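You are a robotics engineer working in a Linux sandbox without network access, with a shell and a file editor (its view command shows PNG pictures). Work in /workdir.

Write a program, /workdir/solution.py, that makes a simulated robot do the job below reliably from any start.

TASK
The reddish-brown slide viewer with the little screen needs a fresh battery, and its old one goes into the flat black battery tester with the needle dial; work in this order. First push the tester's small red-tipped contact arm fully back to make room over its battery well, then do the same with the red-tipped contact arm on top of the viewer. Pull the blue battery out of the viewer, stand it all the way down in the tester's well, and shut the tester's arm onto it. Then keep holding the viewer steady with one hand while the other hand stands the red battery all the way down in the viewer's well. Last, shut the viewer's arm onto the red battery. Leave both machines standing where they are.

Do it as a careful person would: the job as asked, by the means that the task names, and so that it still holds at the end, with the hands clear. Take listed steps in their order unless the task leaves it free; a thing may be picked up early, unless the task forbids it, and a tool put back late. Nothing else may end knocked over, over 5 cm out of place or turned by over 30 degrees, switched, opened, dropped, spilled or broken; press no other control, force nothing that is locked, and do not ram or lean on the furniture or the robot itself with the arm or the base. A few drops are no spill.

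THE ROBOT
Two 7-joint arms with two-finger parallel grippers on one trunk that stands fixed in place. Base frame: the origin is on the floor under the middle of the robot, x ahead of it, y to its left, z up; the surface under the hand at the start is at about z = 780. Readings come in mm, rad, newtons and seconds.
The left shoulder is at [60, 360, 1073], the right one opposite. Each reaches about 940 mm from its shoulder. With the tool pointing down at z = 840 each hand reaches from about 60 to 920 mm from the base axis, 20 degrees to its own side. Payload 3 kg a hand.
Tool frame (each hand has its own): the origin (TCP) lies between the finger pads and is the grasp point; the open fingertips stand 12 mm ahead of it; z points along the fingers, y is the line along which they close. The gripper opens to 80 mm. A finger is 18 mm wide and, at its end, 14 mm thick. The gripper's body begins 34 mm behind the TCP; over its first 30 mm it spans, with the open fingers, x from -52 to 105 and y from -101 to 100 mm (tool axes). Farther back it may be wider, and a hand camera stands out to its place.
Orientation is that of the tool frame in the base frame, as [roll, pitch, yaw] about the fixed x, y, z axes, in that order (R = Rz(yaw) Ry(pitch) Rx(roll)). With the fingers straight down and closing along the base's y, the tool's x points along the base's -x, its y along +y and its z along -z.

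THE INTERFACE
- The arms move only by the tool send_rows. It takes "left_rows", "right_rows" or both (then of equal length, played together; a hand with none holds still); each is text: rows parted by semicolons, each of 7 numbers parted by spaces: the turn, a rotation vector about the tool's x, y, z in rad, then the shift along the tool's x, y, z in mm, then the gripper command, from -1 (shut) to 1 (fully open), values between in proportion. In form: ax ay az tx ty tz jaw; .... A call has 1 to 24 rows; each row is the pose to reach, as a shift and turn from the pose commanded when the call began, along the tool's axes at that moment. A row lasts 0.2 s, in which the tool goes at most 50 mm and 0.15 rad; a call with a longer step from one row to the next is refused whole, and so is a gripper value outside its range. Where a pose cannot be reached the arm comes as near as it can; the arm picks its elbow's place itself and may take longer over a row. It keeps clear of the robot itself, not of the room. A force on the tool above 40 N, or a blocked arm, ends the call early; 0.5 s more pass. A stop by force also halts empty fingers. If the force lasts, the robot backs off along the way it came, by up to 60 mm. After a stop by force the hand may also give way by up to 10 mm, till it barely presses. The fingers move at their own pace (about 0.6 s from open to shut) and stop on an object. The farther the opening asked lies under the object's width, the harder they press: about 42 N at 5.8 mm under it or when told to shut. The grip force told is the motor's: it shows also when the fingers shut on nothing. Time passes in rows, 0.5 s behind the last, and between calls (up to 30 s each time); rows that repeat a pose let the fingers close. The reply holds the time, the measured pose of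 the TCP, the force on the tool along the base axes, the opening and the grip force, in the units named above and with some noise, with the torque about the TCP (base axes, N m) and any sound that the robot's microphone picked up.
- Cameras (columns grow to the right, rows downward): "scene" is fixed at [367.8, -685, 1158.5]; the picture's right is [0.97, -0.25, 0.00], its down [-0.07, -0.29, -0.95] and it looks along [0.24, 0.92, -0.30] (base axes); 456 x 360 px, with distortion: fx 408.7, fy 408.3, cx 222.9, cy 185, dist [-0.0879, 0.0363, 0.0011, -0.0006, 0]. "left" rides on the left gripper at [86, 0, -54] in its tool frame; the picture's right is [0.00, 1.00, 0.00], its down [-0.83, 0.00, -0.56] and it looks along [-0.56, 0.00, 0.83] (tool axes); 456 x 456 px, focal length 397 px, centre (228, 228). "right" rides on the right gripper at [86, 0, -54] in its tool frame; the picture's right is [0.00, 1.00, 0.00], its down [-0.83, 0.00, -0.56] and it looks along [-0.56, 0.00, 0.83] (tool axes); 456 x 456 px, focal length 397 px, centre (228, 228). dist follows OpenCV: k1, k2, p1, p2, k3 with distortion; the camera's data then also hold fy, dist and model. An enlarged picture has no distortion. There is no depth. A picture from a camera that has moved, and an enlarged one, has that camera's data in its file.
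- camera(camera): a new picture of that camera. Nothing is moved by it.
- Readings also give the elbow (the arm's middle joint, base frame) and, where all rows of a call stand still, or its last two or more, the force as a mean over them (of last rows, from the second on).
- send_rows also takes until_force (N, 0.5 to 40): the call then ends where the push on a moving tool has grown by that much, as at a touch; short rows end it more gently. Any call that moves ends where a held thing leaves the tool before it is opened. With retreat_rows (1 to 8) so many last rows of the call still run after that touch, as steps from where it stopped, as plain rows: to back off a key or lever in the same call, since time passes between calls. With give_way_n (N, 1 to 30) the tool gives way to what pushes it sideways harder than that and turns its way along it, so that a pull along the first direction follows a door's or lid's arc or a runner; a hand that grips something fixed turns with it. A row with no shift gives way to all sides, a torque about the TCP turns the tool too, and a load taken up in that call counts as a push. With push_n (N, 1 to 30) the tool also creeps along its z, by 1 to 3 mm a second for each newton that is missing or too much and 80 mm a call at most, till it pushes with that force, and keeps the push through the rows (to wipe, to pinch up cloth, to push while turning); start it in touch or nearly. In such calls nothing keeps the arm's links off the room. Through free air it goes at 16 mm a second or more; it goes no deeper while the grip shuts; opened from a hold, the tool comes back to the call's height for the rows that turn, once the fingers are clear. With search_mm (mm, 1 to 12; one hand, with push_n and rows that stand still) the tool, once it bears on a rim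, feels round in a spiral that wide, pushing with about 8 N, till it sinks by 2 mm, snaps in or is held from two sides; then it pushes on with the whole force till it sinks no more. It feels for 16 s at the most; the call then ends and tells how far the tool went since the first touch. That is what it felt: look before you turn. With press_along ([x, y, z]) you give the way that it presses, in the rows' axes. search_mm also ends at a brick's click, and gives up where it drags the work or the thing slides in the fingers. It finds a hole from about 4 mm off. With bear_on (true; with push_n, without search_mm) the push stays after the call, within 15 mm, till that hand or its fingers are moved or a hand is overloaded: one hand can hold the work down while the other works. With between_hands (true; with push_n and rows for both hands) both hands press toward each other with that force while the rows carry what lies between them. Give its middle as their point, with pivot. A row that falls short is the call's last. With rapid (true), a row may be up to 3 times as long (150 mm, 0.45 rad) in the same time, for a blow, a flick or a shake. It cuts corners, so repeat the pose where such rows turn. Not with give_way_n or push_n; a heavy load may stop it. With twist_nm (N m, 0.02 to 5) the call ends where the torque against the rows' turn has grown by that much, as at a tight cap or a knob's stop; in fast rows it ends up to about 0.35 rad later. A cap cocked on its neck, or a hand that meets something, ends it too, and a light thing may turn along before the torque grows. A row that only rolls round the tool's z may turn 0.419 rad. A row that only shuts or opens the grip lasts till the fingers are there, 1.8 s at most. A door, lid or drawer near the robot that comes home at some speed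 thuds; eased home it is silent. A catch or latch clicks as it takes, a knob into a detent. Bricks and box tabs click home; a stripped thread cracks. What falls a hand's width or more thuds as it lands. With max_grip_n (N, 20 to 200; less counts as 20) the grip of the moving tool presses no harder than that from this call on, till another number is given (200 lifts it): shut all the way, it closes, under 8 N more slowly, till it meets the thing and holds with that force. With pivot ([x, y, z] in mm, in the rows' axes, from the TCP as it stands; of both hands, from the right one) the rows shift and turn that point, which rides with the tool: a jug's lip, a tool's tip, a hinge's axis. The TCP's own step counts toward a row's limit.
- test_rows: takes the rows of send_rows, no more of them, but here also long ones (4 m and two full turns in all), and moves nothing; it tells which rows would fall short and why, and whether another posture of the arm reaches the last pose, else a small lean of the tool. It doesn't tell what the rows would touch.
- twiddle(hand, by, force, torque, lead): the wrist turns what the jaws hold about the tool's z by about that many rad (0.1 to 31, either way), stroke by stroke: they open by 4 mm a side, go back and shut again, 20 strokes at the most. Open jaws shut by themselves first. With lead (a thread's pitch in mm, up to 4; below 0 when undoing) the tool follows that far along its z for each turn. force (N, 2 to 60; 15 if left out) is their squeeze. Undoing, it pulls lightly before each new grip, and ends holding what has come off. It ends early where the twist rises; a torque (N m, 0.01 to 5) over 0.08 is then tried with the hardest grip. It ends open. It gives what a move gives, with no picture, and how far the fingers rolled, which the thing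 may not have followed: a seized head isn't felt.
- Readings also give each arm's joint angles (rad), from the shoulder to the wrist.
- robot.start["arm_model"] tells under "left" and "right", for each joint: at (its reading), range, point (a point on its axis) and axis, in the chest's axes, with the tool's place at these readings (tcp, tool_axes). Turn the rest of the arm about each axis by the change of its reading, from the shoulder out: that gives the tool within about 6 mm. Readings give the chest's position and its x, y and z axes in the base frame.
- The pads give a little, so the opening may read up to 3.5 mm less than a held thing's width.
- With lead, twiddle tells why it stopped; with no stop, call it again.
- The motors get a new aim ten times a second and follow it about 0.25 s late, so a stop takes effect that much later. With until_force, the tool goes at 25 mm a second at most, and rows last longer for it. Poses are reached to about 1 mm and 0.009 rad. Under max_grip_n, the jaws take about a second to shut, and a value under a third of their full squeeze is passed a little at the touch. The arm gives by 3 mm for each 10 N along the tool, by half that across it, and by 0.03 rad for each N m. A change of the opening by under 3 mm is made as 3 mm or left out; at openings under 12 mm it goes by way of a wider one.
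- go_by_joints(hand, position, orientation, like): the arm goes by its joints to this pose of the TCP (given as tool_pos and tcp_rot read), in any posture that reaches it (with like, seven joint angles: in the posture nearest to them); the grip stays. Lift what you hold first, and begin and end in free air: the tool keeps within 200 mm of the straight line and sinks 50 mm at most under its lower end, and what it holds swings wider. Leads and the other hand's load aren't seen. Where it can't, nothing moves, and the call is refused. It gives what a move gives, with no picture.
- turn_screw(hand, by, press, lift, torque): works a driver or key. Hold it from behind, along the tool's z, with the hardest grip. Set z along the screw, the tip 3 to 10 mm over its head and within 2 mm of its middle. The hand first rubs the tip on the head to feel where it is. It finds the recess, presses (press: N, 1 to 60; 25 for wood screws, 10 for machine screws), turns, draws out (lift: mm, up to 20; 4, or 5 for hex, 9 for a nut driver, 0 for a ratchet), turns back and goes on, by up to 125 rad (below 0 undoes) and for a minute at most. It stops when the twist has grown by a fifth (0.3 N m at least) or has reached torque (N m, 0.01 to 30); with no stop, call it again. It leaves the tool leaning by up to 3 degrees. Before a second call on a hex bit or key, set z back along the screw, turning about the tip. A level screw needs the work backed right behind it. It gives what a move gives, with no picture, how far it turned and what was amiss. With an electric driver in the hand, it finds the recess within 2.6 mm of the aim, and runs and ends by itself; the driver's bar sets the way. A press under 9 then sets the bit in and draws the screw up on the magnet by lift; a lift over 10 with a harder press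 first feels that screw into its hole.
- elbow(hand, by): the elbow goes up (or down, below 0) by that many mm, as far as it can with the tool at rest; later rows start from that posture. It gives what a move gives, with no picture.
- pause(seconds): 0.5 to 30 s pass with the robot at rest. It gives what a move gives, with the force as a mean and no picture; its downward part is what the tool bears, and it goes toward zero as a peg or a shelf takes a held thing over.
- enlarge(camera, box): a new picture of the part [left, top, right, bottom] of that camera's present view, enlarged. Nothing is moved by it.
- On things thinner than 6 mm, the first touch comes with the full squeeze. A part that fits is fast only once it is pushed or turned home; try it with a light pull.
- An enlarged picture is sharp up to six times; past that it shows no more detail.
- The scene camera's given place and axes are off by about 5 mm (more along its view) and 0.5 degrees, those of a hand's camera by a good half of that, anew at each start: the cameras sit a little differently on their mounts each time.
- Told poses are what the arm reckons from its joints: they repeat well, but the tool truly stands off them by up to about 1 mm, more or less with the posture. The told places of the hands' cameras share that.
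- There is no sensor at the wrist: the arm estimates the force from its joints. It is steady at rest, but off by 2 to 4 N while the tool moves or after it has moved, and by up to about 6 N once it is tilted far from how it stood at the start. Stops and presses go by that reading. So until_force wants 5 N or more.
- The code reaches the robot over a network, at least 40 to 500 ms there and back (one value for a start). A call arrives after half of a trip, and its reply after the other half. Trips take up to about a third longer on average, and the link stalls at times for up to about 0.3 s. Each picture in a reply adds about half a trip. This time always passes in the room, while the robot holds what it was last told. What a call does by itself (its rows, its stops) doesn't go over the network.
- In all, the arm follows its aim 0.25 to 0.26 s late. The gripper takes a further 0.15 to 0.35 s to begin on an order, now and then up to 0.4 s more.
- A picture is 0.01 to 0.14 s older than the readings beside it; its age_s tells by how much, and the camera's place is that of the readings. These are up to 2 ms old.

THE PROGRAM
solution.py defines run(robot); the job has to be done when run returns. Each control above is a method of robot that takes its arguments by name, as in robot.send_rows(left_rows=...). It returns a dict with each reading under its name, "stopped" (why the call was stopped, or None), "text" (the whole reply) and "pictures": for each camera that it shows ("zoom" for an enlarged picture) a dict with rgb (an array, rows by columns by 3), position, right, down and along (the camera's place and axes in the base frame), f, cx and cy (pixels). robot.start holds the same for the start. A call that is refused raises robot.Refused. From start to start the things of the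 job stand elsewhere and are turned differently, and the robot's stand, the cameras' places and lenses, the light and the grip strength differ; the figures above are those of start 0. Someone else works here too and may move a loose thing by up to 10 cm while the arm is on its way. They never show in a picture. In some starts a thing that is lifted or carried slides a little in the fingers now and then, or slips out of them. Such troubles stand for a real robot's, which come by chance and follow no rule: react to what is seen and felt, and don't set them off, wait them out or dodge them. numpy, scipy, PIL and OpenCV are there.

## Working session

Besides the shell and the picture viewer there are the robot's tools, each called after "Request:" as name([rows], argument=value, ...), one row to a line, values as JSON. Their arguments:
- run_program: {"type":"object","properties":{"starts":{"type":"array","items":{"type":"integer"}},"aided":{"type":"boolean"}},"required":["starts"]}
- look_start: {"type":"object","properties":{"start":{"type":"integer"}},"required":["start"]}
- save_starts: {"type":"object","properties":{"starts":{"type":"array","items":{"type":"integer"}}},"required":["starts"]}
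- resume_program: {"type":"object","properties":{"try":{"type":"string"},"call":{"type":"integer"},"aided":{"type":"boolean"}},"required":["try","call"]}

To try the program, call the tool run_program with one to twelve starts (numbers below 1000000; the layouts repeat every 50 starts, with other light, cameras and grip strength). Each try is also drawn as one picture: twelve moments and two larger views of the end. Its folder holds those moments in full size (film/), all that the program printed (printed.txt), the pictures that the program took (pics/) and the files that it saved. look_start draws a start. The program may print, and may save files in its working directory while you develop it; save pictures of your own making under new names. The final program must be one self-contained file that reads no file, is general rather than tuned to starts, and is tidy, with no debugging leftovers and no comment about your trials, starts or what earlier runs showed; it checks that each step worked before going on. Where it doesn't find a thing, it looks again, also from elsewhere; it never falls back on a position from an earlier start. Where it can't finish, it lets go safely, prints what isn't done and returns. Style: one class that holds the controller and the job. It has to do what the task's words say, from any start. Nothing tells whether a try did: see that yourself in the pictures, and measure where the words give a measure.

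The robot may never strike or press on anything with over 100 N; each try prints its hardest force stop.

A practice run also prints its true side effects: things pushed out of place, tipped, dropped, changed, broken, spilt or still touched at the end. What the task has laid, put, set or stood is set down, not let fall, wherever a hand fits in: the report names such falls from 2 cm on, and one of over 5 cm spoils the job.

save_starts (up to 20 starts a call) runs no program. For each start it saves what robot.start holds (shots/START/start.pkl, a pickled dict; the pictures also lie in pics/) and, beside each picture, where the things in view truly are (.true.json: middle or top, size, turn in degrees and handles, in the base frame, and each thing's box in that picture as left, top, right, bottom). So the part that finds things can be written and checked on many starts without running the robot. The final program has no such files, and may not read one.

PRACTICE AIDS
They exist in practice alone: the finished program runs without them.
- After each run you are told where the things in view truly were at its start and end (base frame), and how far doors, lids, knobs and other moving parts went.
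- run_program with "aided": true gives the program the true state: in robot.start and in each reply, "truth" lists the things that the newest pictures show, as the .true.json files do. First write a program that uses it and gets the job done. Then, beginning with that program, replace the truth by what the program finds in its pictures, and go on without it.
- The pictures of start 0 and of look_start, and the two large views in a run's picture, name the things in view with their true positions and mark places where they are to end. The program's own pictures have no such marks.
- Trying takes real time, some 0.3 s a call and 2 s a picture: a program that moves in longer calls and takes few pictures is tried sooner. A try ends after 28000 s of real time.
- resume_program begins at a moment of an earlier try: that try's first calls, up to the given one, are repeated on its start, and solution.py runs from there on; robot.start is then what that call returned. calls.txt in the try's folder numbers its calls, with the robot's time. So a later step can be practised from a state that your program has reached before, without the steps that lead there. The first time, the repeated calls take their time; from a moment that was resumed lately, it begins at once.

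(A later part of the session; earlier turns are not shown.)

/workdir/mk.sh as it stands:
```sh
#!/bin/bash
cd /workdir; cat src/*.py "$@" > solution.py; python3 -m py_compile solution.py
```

```bash
cd /workdir && ls && ./mk.sh && wc -l solution.py && python3 dev/summ.py 031 12 | grep -v "SHORT lower" | head -120
```

```text
__pycache__
dev
lay.py
mk.sh
mont.py
pics
runs
shots
solution.py
src
src_v1
src_v2
src_v3
src_v4
src_v5
src_v6
start0
1329 solution.py
031_start128 ['258', '540', '136'] {'face': 5, 'hold': 6} 
031_start130 ['236', '495', '129'] {'overlook': 1, 'face': 5, 'hold': 5} 
031_start131 ['250', '528', '136'] {'face': 5, 'hold': 5} 
      218 443 117 = sight_load #31 red -> fit(40 0.66 [713.5 -208.5 885.6 2.730 0.054]) ERR -1.5 1.5 -1.4 tilt 3.1 TRUE 0
031_start135 ['266', '545', '140'] {'overlook': 1, 'face': 5, 'hold': 6} 
      145 306 76 = sight_load #22 blue -> fit(28 0.78 [582.5 193.4 849.7 3.130 0.123]) ERR -3.5 0.4 -2.3 tilt 7.0 TRUE 0
031_start137 ['255', '546', '137'] {'face': 5, 'hold': 6} 
031_start139 ['236', '507', '130'] {'face': 6, 'hold': 4} 
      64 138 34 = pair_up viewer _ -> (None, None) 
      85 174 44 SHORT hold [-0.700 2.700 0.100] F [-1.5, -1.9, 15.4]
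      232 501 128 = sight_arm #35 viewer -> fit(34 0.43 [749.0 -138.6 875.1 0.031] tell 2.8) deg 1.8 TRUE 1.4
031_start90 ['250', '526', '139'] {'find_cell': 2, 'overlook': 2, 'face': 5, 'hold': 5, 'pick': 2} 
      182 372 102 = sight_loose #30 red [498.0 77.7 805.3 0.000 0.000] -> fit(68 0.05 [490.6 91.7 805.3 0.000 0.000]) ERR 42.6 42.7 0.3 tilt 0.0 TRUE 0
031_start92 ['291', '597', '160'] {'overlook': 3, 'find_cell': 2, 'face': 6, 'hold': 6, 'lower': 3, 'pick': 2} 
      133 274 75 = sight_load #21 blue -> fit(64 0.42 [584.0 141.4 905.8 2.965 0.002]) ERR 1.0 -0.6 0.8 tilt 0.1 TRUE 0
      140 287 78 STOP lower stopped in row 7 (right hand): asked l short [-0.266 0.415 -29.8] F [-2.8, 2.1, 0.4]
      142 292 80 = sight_load #23 blue -> fit(63 0.44 [586.4 138.5 905.9 2.964 -0.004]) ERR 1.4 0.5 0.9 tilt -0.2 TRUE 1
      146 301 82 = sight_load #24 blue -> fit(48 0.62 [587.0 139.5 850.2 2.964 0.043]) ERR 2.0 0.5 0.2 tilt 2.5 TRUE 1
      187 386 106 = sight_loose #30 red [643.8 42.1 805.4 0.000 0.000] -> fit(55 0.39 [644.7 41.4 805.3 0.000 0.000]) ERR -0.3 0.4 0.3 tilt 0.0 TRUE 0
      196 404 111 = sight_in_well #33 red viewer -> fit(38 0.04 [795.3 18.1 849.9 0.000 0.000]) ERR 150.3 -22.9 44.9 tilt 0.0 TRUE 0
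      203 419 113 = sight_in_well #34 red viewer -> fit(39 0.07 [795.0 17.2 849.9 0.000 0.000]) ERR 150.0 -23.8 44.9 tilt 0.0 TRUE 0
      237 489 131 = sight_load #39 red -> fit(59 0.81 [793.2 20.6 933.8 1.457 0.063]) ERR 0.2 4.6 -2.2 tilt 3.6 TRUE 0
      237 489 131 < lower right red viewer -> False 
031_start93 ['263', '549', '142'] {'overlook': 3, 'face': 5, 'hold': 5} 
031_start94 ['267', '546', '137'] {'overlook': 4, 'face': 5, 'hold': 5} 
      155 313 80 = sight_load #25 blue -> fit(29 0.44 [585.2 90.5 849.5 2.944 -0.005]) ERR -0.8 0.5 -2.5 tilt -0.3 TRUE 0
031_start97 ['262', '534', '148'] {'overlook': 1, 'face': 5, 'hold': 6, 'lower': 3} 
      132 280 74 = sight_load #20 blue -> fit(62 0.57 [640.0 190.3 901.2 -0.094 0.064]) ERR 3.0 -0.7 -0.8 tilt 3.6 TRUE 0
      132 280 74 < lower right blue tester -> False 
      138 293 78 = sight_load #22 blue -> fit(56 0.44 [638.3 189.6 851.4 -0.022 0.001]) ERR 2.3 -0.4 -0.6 tilt 0.1 TRUE 3
031_start98 ['256', '522', '129'] {'face': 5, 'hold': 5} 
      208 423 106 = sight_load #30 red -> fit(59 0.73 [615.4 -299.7 886.6 -1.214 -0.041]) ERR -0.6 1.3 -0.4 tilt -2.3 TRUE 2
sight_arm tester open    12 shown 31.00/33.00/35.00 share 0.82/0.89/1.00 | -0.20/0.15/0.60 | 0.00/0.00/0.00 start131
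sight_arm tester shut    12 shown 36.00/36.00/36.00 share 0.63/0.88/1.00 | -0.20/0.55/1.20 | 0.00/0.00/0.00 start92
sight_arm viewer open    12 shown 29.00/33.00/36.00 share 0.48/0.82/1.00 | -0.30/0.35/1.00 | 0.00/0.00/0.00 start93
sight_arm viewer shut    13 shown 31.00/34.00/36.00 share 0.43/0.74/1.00 | -1.00/0.40/0.70 | 0.00/0.00/0.00 start139
sight_in_well            26 shown 23.00/35.00/40.00 share 0.04/0.66/0.83 | 0.36/0.95/152.03 | -0.40/0.10/44.90 start92
sight_load blue          27 shown 23.00/55.00/68.00 share 0.42/0.61/0.94 | 0.20/1.17/3.52 | -2.50/-0.20/0.90 start92
sight_load red           27 shown 26.00/56.00/66.00 share 0.59/0.76/0.95 | 0.14/1.60/5.02 | -2.30/-0.40/1.00 start130
sight_loose              39 shown 54.00/68.00/68.00 share 0.05/0.78/0.90 | 0.10/1.24/60.32 | -0.80/0.20/0.70 start90
sight_machine tester    110 shown 50.00/116.00/157.00 share 0.87/0.97/1.00 | 0.10/1.21/2.71 | -0.60/0.00/0.80 start90
sight_machine viewer    113 shown 13.00/59.00/103.00 share 0.73/0.95/1.00 | 0.10/1.22/2.92 | -0.70/0.00/0.40 start92
```

```bash
cd /workdir && sed -n 1,420p solution.py
```

```text
"""Move a slide viewer's old battery into a battery tester and give the viewer a fresh one.

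Lengths are in mm, angles in rad. Each machine has a frame of its own: the origin is on the table
under the middle of its well, X runs along the hinge of its contact arm, away from its body, and Y
points to the post that carries the arm.
"""
import cv2
import numpy as np
from scipy.ndimage import gaussian_filter1d
from scipy.spatial.transform import Rotation

UP = np.array([0.0, 0.0, 1.0])
HANDS = ("left", "right")
OTHER = {"left": "right", "right": "left"}
SIDE = {"left": 1, "right": -1}
TABLE = 780.0

# The machines in their own frames: boxes round body and control, heights of the top and of the well's floor.
BODY = {"tester": ((-105, -45, 0), (25, 35, 40)), "viewer": ((-105, -60, 0), (23, 25, 75))}
CONTROL = {"tester": ((-83, -39, 40), (-41, -11, 52)), "viewer": ((-20, -88, 16), (20, -60, 56))}
TOP = {"tester": 40.0, "viewer": 75.0}
FLOOR = {"tester": 15.0, "viewer": 45.0}

# The contact arms; places on them are given in the axes of arm_axes, from the hinge.
POST_Y = 20.4
ARM_SHUT, ARM_OPEN = np.radians(1.8), np.radians(100)
TIP_NEAR, TIP_FAR = 28.0, 41.5
TIP_CORNERS = np.array([(x, y, z) for x in (-8, 8) for y in (28, 41) for z in (-0.4, 3.8)])
ARM_SURFACE = np.array([(x, y, 5) for x in range(-8, 9) for y in np.linspace(TIP_NEAR, TIP_FAR, 14)]
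                       + [(x, y, 2) for x in (-5, 0, 5) for y in range(8, 28, 3)])

# The batteries; heights count from the foot.
CELL_RADIUS, CELL_LENGTH = 13.0, 50.0
LABEL_FOOT, LABEL_HEAD, CAP = 1.55, 35.6, 47.3
LABEL_RADIUS, CAP_RADIUS = 12.8, 12.2

# The hands, and how they take a battery: grips are (lean, spin) as in attitude.
FINGER_END = np.array([(x, y, 12.0) for x in (-9, 9) for y in (-14, 14)])
CAMERA_PLACE, CAMERA_TILT = np.array([86.0, 0.0, -54.0]), 0.598
HOLD_FORCE = 16.0
CELL_GAP = 38.0
GRIP_HEIGHT = 45.5
GRIPS = np.array([(lean, spin) for lean in (0.03, 0.15, 0.3, 0.45, 0.6) for spin in (np.pi, 0)])
# Grips from which a battery that stands on its head can be laid down.
TIPPING_GRIPS = np.array([(0.68, 0), (1.12, np.pi)])
# For a lying battery: ranges of (skew, lean, half turns of spin, height on it, cost), and how many to draw from each.
LYING_GRIPS = [((-0.5, 0.86, 1, 43, 0), (0.5, 0.92, 1, 43, 0), 100),
               ((-0.5, 0.4, 0, 40, 12), (0.5, 0.5, 0, 40, 12), 100),
               ((-1.6, -0.9, 0, 25, 50), (1.6, 0.9, 1, 25, 50), 600)]
NUDGES = [(0, 0, 0), (0, 1.3, 0), (0, -1.3, 0), (1.3, 0, 0), (-1.3, 0, 0), (0, 2.6, 0), (0, -2.6, 0)]

# A tint weighs the red, green and blue of a picture; marks are rectangles a little above a machine's top.
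BRIGHT, SILVER = np.full(3, 1 / 3), np.array([-0.7, 0, 1])
TINT = {"red": np.array([1.0, -1, 0]), "blue": np.array([-1.0, 0, 1])}
VIVID = {"red": 0.4, "blue": 0.25}
PAINT = {"tester": -BRIGHT, "viewer": np.array([1.0, -2, 1])}
WELL_MARKS = [((-14.5, -14.5), (14.5, 14.5), 0, -BRIGHT), ((-9.1, -21.3), (9.1, -15), 0.35, BRIGHT)]
MARKS = {"tester": WELL_MARKS + [((-96.7, -5.7), (-26.8, 28.4), 0.3, BRIGHT),
                                 ((-89.5, 19.4), (-33.8, 24.8), 0.3, -BRIGHT)],
         "viewer": WELL_MARKS + [((-91, -3.3), (-35.9, 3.3), 0, -BRIGHT)]}
GRID = 2.5
UNSEEN = dict(shown=0, share=0.0)
# Ranges of bearings in a machine's frame from which its contact arm is looked at.
ALL_ROUND = (0, 2 * np.pi)
ARM_SECTORS = [ALL_ROUND, (-0.6, 0.6), (2.5, 3.7), (-2.5, -0.6), (0.6, 2.5), ALL_ROUND]
# Places (camera, x, y) from above which the whole table is searched.
LOOKOUTS = [("right", 590, -190), ("left", 590, 140), ("right", 440, -330), ("left", 440, 260), ("right", 450, -30),
            ("right", 700, -300), ("left", 700, 30), ("right", 540, -500), ("left", 600, 400)]


def about_z(angle):
    return Rotation.from_euler("z", angle).as_matrix()


def attitude(heading, lean, spin):
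    """Tool axes, fingers down, wrist leaning toward heading; spin 0 puts the camera on that side."""
    angles = np.stack(np.broadcast_arrays(heading, np.pi + lean, np.pi + spin), -1)
    return Rotation.from_euler("ZYZ", angles.reshape(-1, 3)).as_matrix().reshape(angles.shape[:-1] + (3, 3))


def combinations(*values):
    """Every combination of the given values, one a row."""
    return np.stack(np.meshgrid(*values, indexing="ij"), -1).reshape(-1, len(values))


def grip_offset(turns):
    """From the TCP to the foot of a standing battery held by its head; a leaning hand stands back a little."""
    forward = turns[..., 2] * [1, 1, 0]
    return 8 * forward - GRIP_HEIGHT * UP


def from_above(places):
    """For each place a path that comes straight down on it."""
    return places[:, None] + np.outer([85, 40, 0], UP)


def hinge(name):
    return np.array([0.0, POST_Y, FLOOR[name] + CELL_LENGTH])


def arm_axes(angle):
    """Rows: along the hinge, along the contact arm, and the way it opens (machine frame)."""
    return np.array([[1, 0, 0], [0, -np.cos(angle), np.sin(angle)], [0, np.sin(angle), np.cos(angle)]])


def ball_gaps(centres, radii, others, other_radii):
    """Least gap between each set of balls in centres (..., n, 3) and all the other balls."""
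    middle = others.reshape(-1, 3).mean(0)
    a, b = (centres - middle).astype("f4"), (others.reshape(-1, 3) - middle).astype("f4")
    squares = a.reshape(-1, 3) @ (-2 * b.T)
    squares += (b * b).sum(1)
    squares += (a * a).sum(-1).reshape(-1, 1)
    spans = np.sqrt(np.maximum(squares, 0, out=squares), out=squares)
    spans -= np.resize(other_radii, len(b)).astype("f4")
    return (spans.min(1).reshape(a.shape[:-1]) - radii).min(-1)


def cheapest(ways):
    return sorted(ways, key=lambda way: way["cost"])


def favour(ways, others):
    """The ways, of which those are made dear that share their hand and grip with none of the others."""
    shared = {(way["hand"], *way["grip"]) for way in others}
    return [dict(way, cost=way["cost"] + 40 * ((way["hand"], *way["grip"]) not in shared)) for way in ways]


def divided(corners, counts):
    """Points that divide each side of a line through the corners into so many parts."""
    sides = [np.linspace(a, b, count, endpoint=False) for a, b, count in zip(corners, corners[1:], counts)]
    return np.vstack(sides + [corners[-1]])


def strokes(corners, tint, spacing=None):
    """A line through the corners as strokes (start, end, tint); the tint is stronger on their left."""
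    if spacing:
        corners = divided(corners, np.ceil(np.linalg.norm(np.diff(corners, axis=0), axis=1) / spacing).astype(int))
    return np.stack([corners[:-1], corners[1:], np.tile(tint, (len(corners) - 1, 1))], 1)


def placed(figure, origin, axes):
    return np.concatenate([origin + figure[:, :2] @ axes.T, figure[:, 2:]], 1)


def top_figure(name, spacing):
    """The outlines of the marks on a machine's top, in its own frame."""
    return np.vstack([strokes([(a, b, z), (c, b, z), (c, d, z), (a, d, z), (a, b, z)] + TOP[name] * UP, tint, spacing)
                      for (a, b), (c, d), z, tint in MARKS[name]])


def cell_axes(pose):
    """A battery's pose is (x, y, z of its middle, heading, tilt); the third of these axes points to its head."""
    return Rotation.from_euler("ZY", pose[3:]).as_matrix()


def cell_pose(foot, axis):
    return np.r_[foot + axis * CELL_LENGTH / 2, np.arctan2(axis[1], axis[0]), np.arccos(np.clip(axis[2], -1, 1))]


def cell_ends(pose):
    """A battery's foot and the direction to its head."""
    axis = cell_axes(pose)[:, 2]
    return pose[:3] - axis * CELL_LENGTH / 2, axis


def lies(pose):
    return abs(np.cos(pose[4])) < 0.5


def upended(pose):
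    return np.r_[pose[:4], np.pi - pose[4]]


def rest_height(tilt):
    """How high a battery's middle is above what it rests on."""
    return CELL_RADIUS * np.abs(np.sin(tilt)) + CELL_LENGTH / 2 * np.abs(np.cos(tilt))


def cell_figure(colour, pose, eye):
    """The outlines of a battery's label, silver head and, where that shows, silver base as seen from eye."""
    axes, foot = cell_axes(pose), cell_ends(pose)[0]
    x, y, z = (eye - foot) @ axes
    half = np.arccos(min(CELL_RADIUS / np.hypot(x, y), 0.99))
    far = 2 * np.pi - half if z > CAP else -half

    def line(corners, counts, tint):
        angle, height = divided(corners, counts).T
        angle, radius = angle + np.arctan2(y, x), np.interp(height, (LABEL_HEAD, CAP), (LABEL_RADIUS, CAP_RADIUS))
        return strokes(np.c_[radius * np.cos(angle), radius * np.sin(angle), height], tint)

    label = [(-half, LABEL_FOOT), (half, LABEL_FOOT), (half, LABEL_HEAD), (-half, LABEL_HEAD), (-half, LABEL_FOOT)]
    head = [(half, LABEL_HEAD), (half, CAP), (far, CAP), (far, LABEL_HEAD)]
    base = [(2 * np.pi - half if z < 0 else half, 0), (half, 0)]
    lines = [line(label, (14, 10, 14, 10), TINT[colour]), line(head, (3, 14, 3), SILVER), line(base, (14,), SILVER)]
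    return placed(np.vstack(lines), foot, axes)


def sample(image, pixels):
    maps = pixels.reshape(-1, pixels.shape[-2], 2).astype("f4")
    colours = cv2.remap(image, maps, None, cv2.INTER_LINEAR, borderMode=cv2.BORDER_REPLICATE)
    return colours.reshape(pixels.shape[:-1] + (3,))


def across(ends):
    """Middles of strokes in a picture, and the directions to their left."""
    way = ends[..., 1, :] - ends[..., 0, :]
    return ends.mean(-2), way[..., ::-1] * [1, -1] / (np.linalg.norm(way, axis=-1, keepdims=True) + 1e-9)


def solve(misfits, trust, values, prior, spread, tolerance):
    """Robust least squares: values within about spread of prior at which the misfits, in pixels, vanish."""
    for _ in range(5):
        now = misfits(values)
        slopes = np.stack([(misfits(values + 1e-3 * step) - now) * 1e3 for step in np.diag(spread)])
        weighted = slopes * trust / (1 + (now / tolerance) ** 2) ** 2
        pull = weighted @ now + (values - prior) / np.maximum(spread, 1e-6)
        values = values - spread * np.linalg.solve(weighted @ slopes.T + np.eye(len(values)), pull)
    return values


def trusted(fit, shown, share=0.55):
    return fit["shown"] >= shown and fit["share"] >= share


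class BatterySwap:
    """The controller of both arms and the job that they do.

    A way is a plan for one hand: fixed tool axes (turn), TCP places (path), the posture at its start, the balls
    that the arm fills along it, and a cost. A carried battery is kept as its foot and axis in the tool frame.
    """

    def __init__(self, robot):
        self.robot = robot
        self.state = robot.start
        self.random = np.random.default_rng(1)
        self.chain = {hand: self.read_chain(hand) for hand in HANDS}
        self.aim = {hand: self.tool(hand) for hand in HANDS}
        self.jaw = {hand: 1.0 for hand in HANDS}
        self.rest = {hand: self.reach(hand, np.array([[380, 470 * SIDE[hand], 1080]]),
                                      attitude([np.pi], 0, 0))[0][0] for hand in HANDS}
        self.mount = {hand: np.zeros(6) for hand in HANDS}
        self.machine = {}
        self.angle = {"tester": 0.0, "viewer": ARM_SHUT}
        self.loaded = {"tester": None, "viewer": "blue"}
        self.loose = {}
        self.carried = {hand: None for hand in HANDS}
        self.holding = None

    # ---------------------------------------------------------------- kinematics

    def read_chain(self, hand):
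        model = self.state["arm_model"][hand]
        axes, origin = np.array(self.state["chest axes"]), np.array(self.state["chest position"])
        axis = np.array(model["axis"]) @ axes
        axis /= np.linalg.norm(axis, axis=1, keepdims=True)
        limits = np.array(model["range"]) + [0.16, -0.16]
        limits[3, 0] = 0.62
        return dict(at=np.array(model["at"]), low=limits[:, 0], high=limits[:, 1], axis=axis,
                    cross=np.cross(np.eye(3), axis[:, None]), point=np.array(model["point"]) @ axes + origin,
                    tcp=np.array(model["tcp"]) @ axes + origin,
                    tool=Rotation.from_matrix((np.array(model["tool_axes"]) @ axes).T).as_matrix())

    def forward(self, hand, joints):
        """Points and axes of the joints, the TCP and the tool axes for postures (n, 7)."""
        chain = self.chain[hand]
        turn, shift, points, axes = np.eye(3)[None], np.zeros((len(joints), 3)), [], []
        for j, cross in enumerate(chain["cross"]):
            points.append(turn @ chain["point"][j] + shift)
            angle = (joints[:, j] - chain["at"][j])[:, None, None]
            turn = turn @ (np.eye(3) + np.sin(angle) * cross + (1 - np.cos(angle)) * (cross @ cross))
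            axes.append(turn @ chain["axis"][j])
            shift = points[-1] - turn @ chain["point"][j]
        return np.stack(points, 1), np.stack(axes, 1), turn @ chain["tcp"] + shift, turn @ chain["tool"]

    def reach(self, hand, places, turns, joints=None, variety=0.0):
        """Postures for n tool poses, and which of the poses they attain; variety scatters elbow and wrist."""
        chain = self.chain[hand]
        if joints is None:
            way = places - chain["point"][0]
            joints = np.tile([0, 0.4, 0, 1.7, 0, 1.0, 0], (len(places), 1))
            joints[:, 0] = -SIDE[hand] * np.arctan2(way[:, 1], way[:, 0])
            swivel, roll = variety * self.random.normal(size=(2, len(places)))
            joints += np.outer(swivel, [-0.8, 0, 1, 0, 0, 0, 0]) + np.outer(roll, [0, 0, 0, 0, 2, 0, 0])
            _, axes, _, tool = self.forward(hand, joints)
            rest = tool.transpose(0, 2, 1) @ turns
            roll = np.arctan2(rest[:, 1, 0] - rest[:, 0, 1], rest[:, 0, 0] + rest[:, 1, 1])
            middle = (chain["low"][6] + chain["high"][6]) / 2
            roll *= np.sum(axes[:, 6] * tool[:, :, 2], 1)
            joints[:, 6] = (roll - middle + np.pi) % (2 * np.pi) + middle - np.pi
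        joints, busy = np.clip(joints, chain["low"], chain["high"]), np.arange(len(places))
        for _ in range(25):
            if not len(busy):
                break
            points, axes, tcp, tool = self.forward(hand, joints[busy])
            twist = Rotation.from_matrix(turns[busy] @ tool.transpose(0, 2, 1)).as_rotvec()
            error = np.hstack([(places[busy] - tcp) / 300, twist])
            motion = np.concatenate([np.cross(axes, tcp[:, None] - points) / 300, axes], 2)
            step = motion @ np.linalg.solve(motion.transpose(0, 2, 1) @ motion + 0.002 * np.eye(6), error[..., None])
            step = step[..., 0] * np.minimum(1, 0.4 / (np.abs(step).max(1) + 1e-9))
            short = np.abs(error).max(1) > 0.002
            busy = busy[short]
            joints[busy] = np.clip(joints[busy] + step[short], chain["low"], chain["high"])
        return joints, ~np.isin(np.arange(len(places)), busy)

    # ---------------------------------------------------------------- clearances

    def balls(self, hand, joints, gap=0.0, load=None):
        """Balls that cover the arm at postures (n, 7); the first eight are the fingers and their load."""
        side = SIDE[hand]
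        finger = ((7, 3, 11), (12, -14, 12), (16, -27, 12))
        parts = [(0, k * (gap / 2 + y), z, r) for k in (-1, 1) for y, z, r in finger]
        parts += [(*(load[0] + load[1] * along), 16) if load else (0, 0, 0, 5) for along in (12, 36)]
        parts += [(x, y, -42, 9) for x in (-11, 11) for y in np.linspace(-92, 92, 12)]
        parts += [(0, y, z, 24) for y in np.linspace(-80, 80, 7) for z in (-59, -84)]
        parts += [(-40, y, z, 14) for y in (-6, 6) for z in (-55, -74)]
        parts += [(45, 0, -84, 12), (65, 0, -75, 12), (92, 0, -64, 26)]
        parts += [(0, side * 64, -130, 31), (0, -side * 76, -114, 26)]
        parts += [(0, 0, z, r) for z, r in ((-125, 47), (-160, 50), (-200, 52), (-245, 52))]
        parts = np.array(parts, float)
        points, axes, tcp, tool = self.forward(hand, joints)
        shoulder, upper, elbow, wrist = points[:, 0], points[:, 2], points[:, 3], points[:, 4]
        along, aside = side * axes[:, 4], -side * axes[:, 5]
        links = [(wrist + along * a + aside * b, r) for a, b, r in (
            (0, 0, 62), (0, 45, 62), (0, 92, 60), (70, 80, 48), (130, 65, 48), (190, 35, 55), (250, 0, 62),
            (310, 0, 65), (370, 0, 65))]
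        links += [(elbow + axes[:, 3] * k, 66) for k in (-50, 50)]
        links += [(shoulder + (upper - shoulder) * k, 70) for k in (0.3, 0.6, 0.9)]
        centres = np.concatenate([parts[:, :3] @ tool.transpose(0, 2, 1) + tcp[:, None],
                                  np.stack([centre for centre, _ in links], 1)], 1)
        return centres, np.r_[parts[:, 3], [radius for _, radius in links]]

    def present_balls(self, hand, joints=None):
        joints = self.joints(hand)[None] if joints is None else joints
        return self.balls(hand, joints, self.state[hand + "_gripper_width"], self.carried[hand])

    def frame(self, name):
        return self.machine[name][:3], about_z(self.machine[name][3])

    def boxes(self):
        """What stands on the table, as (owner, part, origin, axes, low corner, high corner)."""
        found = []
        for name in self.machine:
            origin, axes = self.frame(name)
            pivot = hinge(name)
            parts = {"body": BODY[name], "control": CONTROL[name], "post": ((-9, 17, 0), (9, 24, pivot[2] + 4))}
            if self.loaded[name]:
                parts["cell"] = ((-13, -13, 0), (13, 13, pivot[2]))
            found += [(name, part, origin, axes, *corners) for part, corners in parts.items()]
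            found.append((name, "arm", origin + axes @ pivot, axes @ arm_axes(self.angle[name]).T,
                          (-8, 0, 0), (8, TIP_FAR, 6)))
        return found + [(colour, "cell", pose[:3], cell_axes(pose), (-15, -15, -25), (15, 15, 27))
                        for colour, pose in self.loose.items()]

    def hand_boxes(self, hand):
        """The hand's fingers and their load, in the same form."""
        (tcp, turn), half = self.tool(hand), self.state[hand + "_gripper_width"] / 2
        found = [(hand, "finger", tcp, turn, (-10, y - 7, -25), (10, y + 7, 13)) for y in (-half - 8, half + 8)]
        if self.carried[hand]:
            foot, axis = np.array(self.carried[hand]) @ turn.T
            axes = cell_axes(cell_pose(foot, axis))
            found.append((hand, "cell", tcp + foot, axes, (-13, -13, 0), (13, 13, CELL_LENGTH)))
        return found

    def room_gaps(self, centres, radii, touched=lambda owner, part: False):
        """Least gap to the room for each set of balls; the fingers may meet the parts that touched names.

        The back and the ends of the table count as higher, for the other things that stand there.
        """
        crowded = np.interp(centres[..., 0] + radii / 2, [770, 785, 850, 860, 920, 960], [0, 55, 55, 85, 85, 260])
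        crowded = np.maximum(crowded, np.interp(np.abs(centres[..., 1]), [400, 440], [0, 35]))
        gaps = centres[..., 2] - TABLE - crowded
        if touched("table", "top"):
            gaps[..., :8] = np.inf
        gaps = np.minimum(gaps, np.hypot(centres[..., 0], centres[..., 1]) - 130)
        for owner, part, origin, axes, low, high in self.boxes():
            first = 8 if touched(owner, part) else 0
            local = (centres[..., first:, :] - origin) @ axes
            outside = np.linalg.norm(local - np.clip(local, low, high), axis=-1)
            gaps[..., first:] = np.minimum(gaps[..., first:], outside)
        return (gaps - radii).min(-1)


    # ---------------------------------------------------------------- planning

    def feasible(self, hand, turns, paths, costs, touched, variety, gap=0.0, **notes):
        """The ways (fixed tool axes, a path that starts in free air) that the hand can follow, cheapest first."""
        keep, joints, postures, balls = np.arange(len(turns)), None, [], []
        rooms = np.full(len(turns), np.inf)
        for k in range(paths.shape[1]):
            joints, good = self.reach(hand, paths[keep, k], turns[keep], joints, variety)
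            centres, radii = self.balls(hand, joints, gap)
            rooms = np.minimum(rooms, self.room_gaps(centres, radii, touched))
            good &= rooms > 2
            postures, balls = [p[good] for p in postures + [joints]], [b[good] for b in balls + [centres]]
            keep, joints, rooms = keep[good], joints[good], rooms[good]
        chain = self.chain[hand]
        slack = np.min([np.minimum(p - chain["low"], chain["high"] - p).min(1) for p in postures], 0)
        costs = (costs[keep] + 0.5 * np.maximum(12 - rooms, 0) + 25 * np.maximum(0.2 - slack, 0)
                 + 2 * joints[:, 2] ** 2 + joints[:, 4] ** 2)
        return [dict(hand=hand, turn=turns[keep[i]], path=paths[keep[i]], joints=postures[0][i], cost=costs[i],
                     balls=np.stack([b[i] for b in balls]), radii=radii,
                     **{key: values[keep[i]] for key, values in notes.items()}) for i in np.argsort(costs)]

    def nearby(self, ways):
        """The ways, made dearer by how far their arm has to go to reach them."""
        return [dict(way, cost=way["cost"] + np.abs(way["joints"] - self.joints(way["hand"])).sum()) for way in ways]

    def ways_to_hold(self, name, hand, effort):
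        """Ways to press the shut fingertips on a free patch of the machine's top; a well tilted hand is steadiest."""
        origin, axes = self.frame(name)
        low, high = np.array(BODY[name], float)[:, :2]
        spots = np.clip(self.random.uniform(low, high, (3000 * effort, 2)), low + 11, high - 11)
        slot = (name == "viewer") & (np.abs(spots[:, 1]) < 8)
        spots = spots[~slot & ((spots[:, 0] < -35) | (spots[:, 1] < -35))]
        heading, lean = self.random.uniform((0, 0.15), (2 * np.pi, 1.35), (len(spots), 2)).T
        turns = attitude(heading, lean, self.random.choice([0, np.pi], len(spots)))
        edge = 12 * turns[:, :, 2] - 9 * turns[:, :, 0] * np.sign(turns[:, 2:, 0])
        places = origin + np.c_[spots, np.full(len(spots), TOP[name])] @ axes.T - edge
        costs = np.interp(lean, (0.8, 0.98, 1.35), (10, 2, 4)) + 0.06 * np.abs(spots - (low + high) / 2).sum(1)
        ways = self.feasible(hand, turns, np.stack([places + 50 * UP, places], 1), costs,
```

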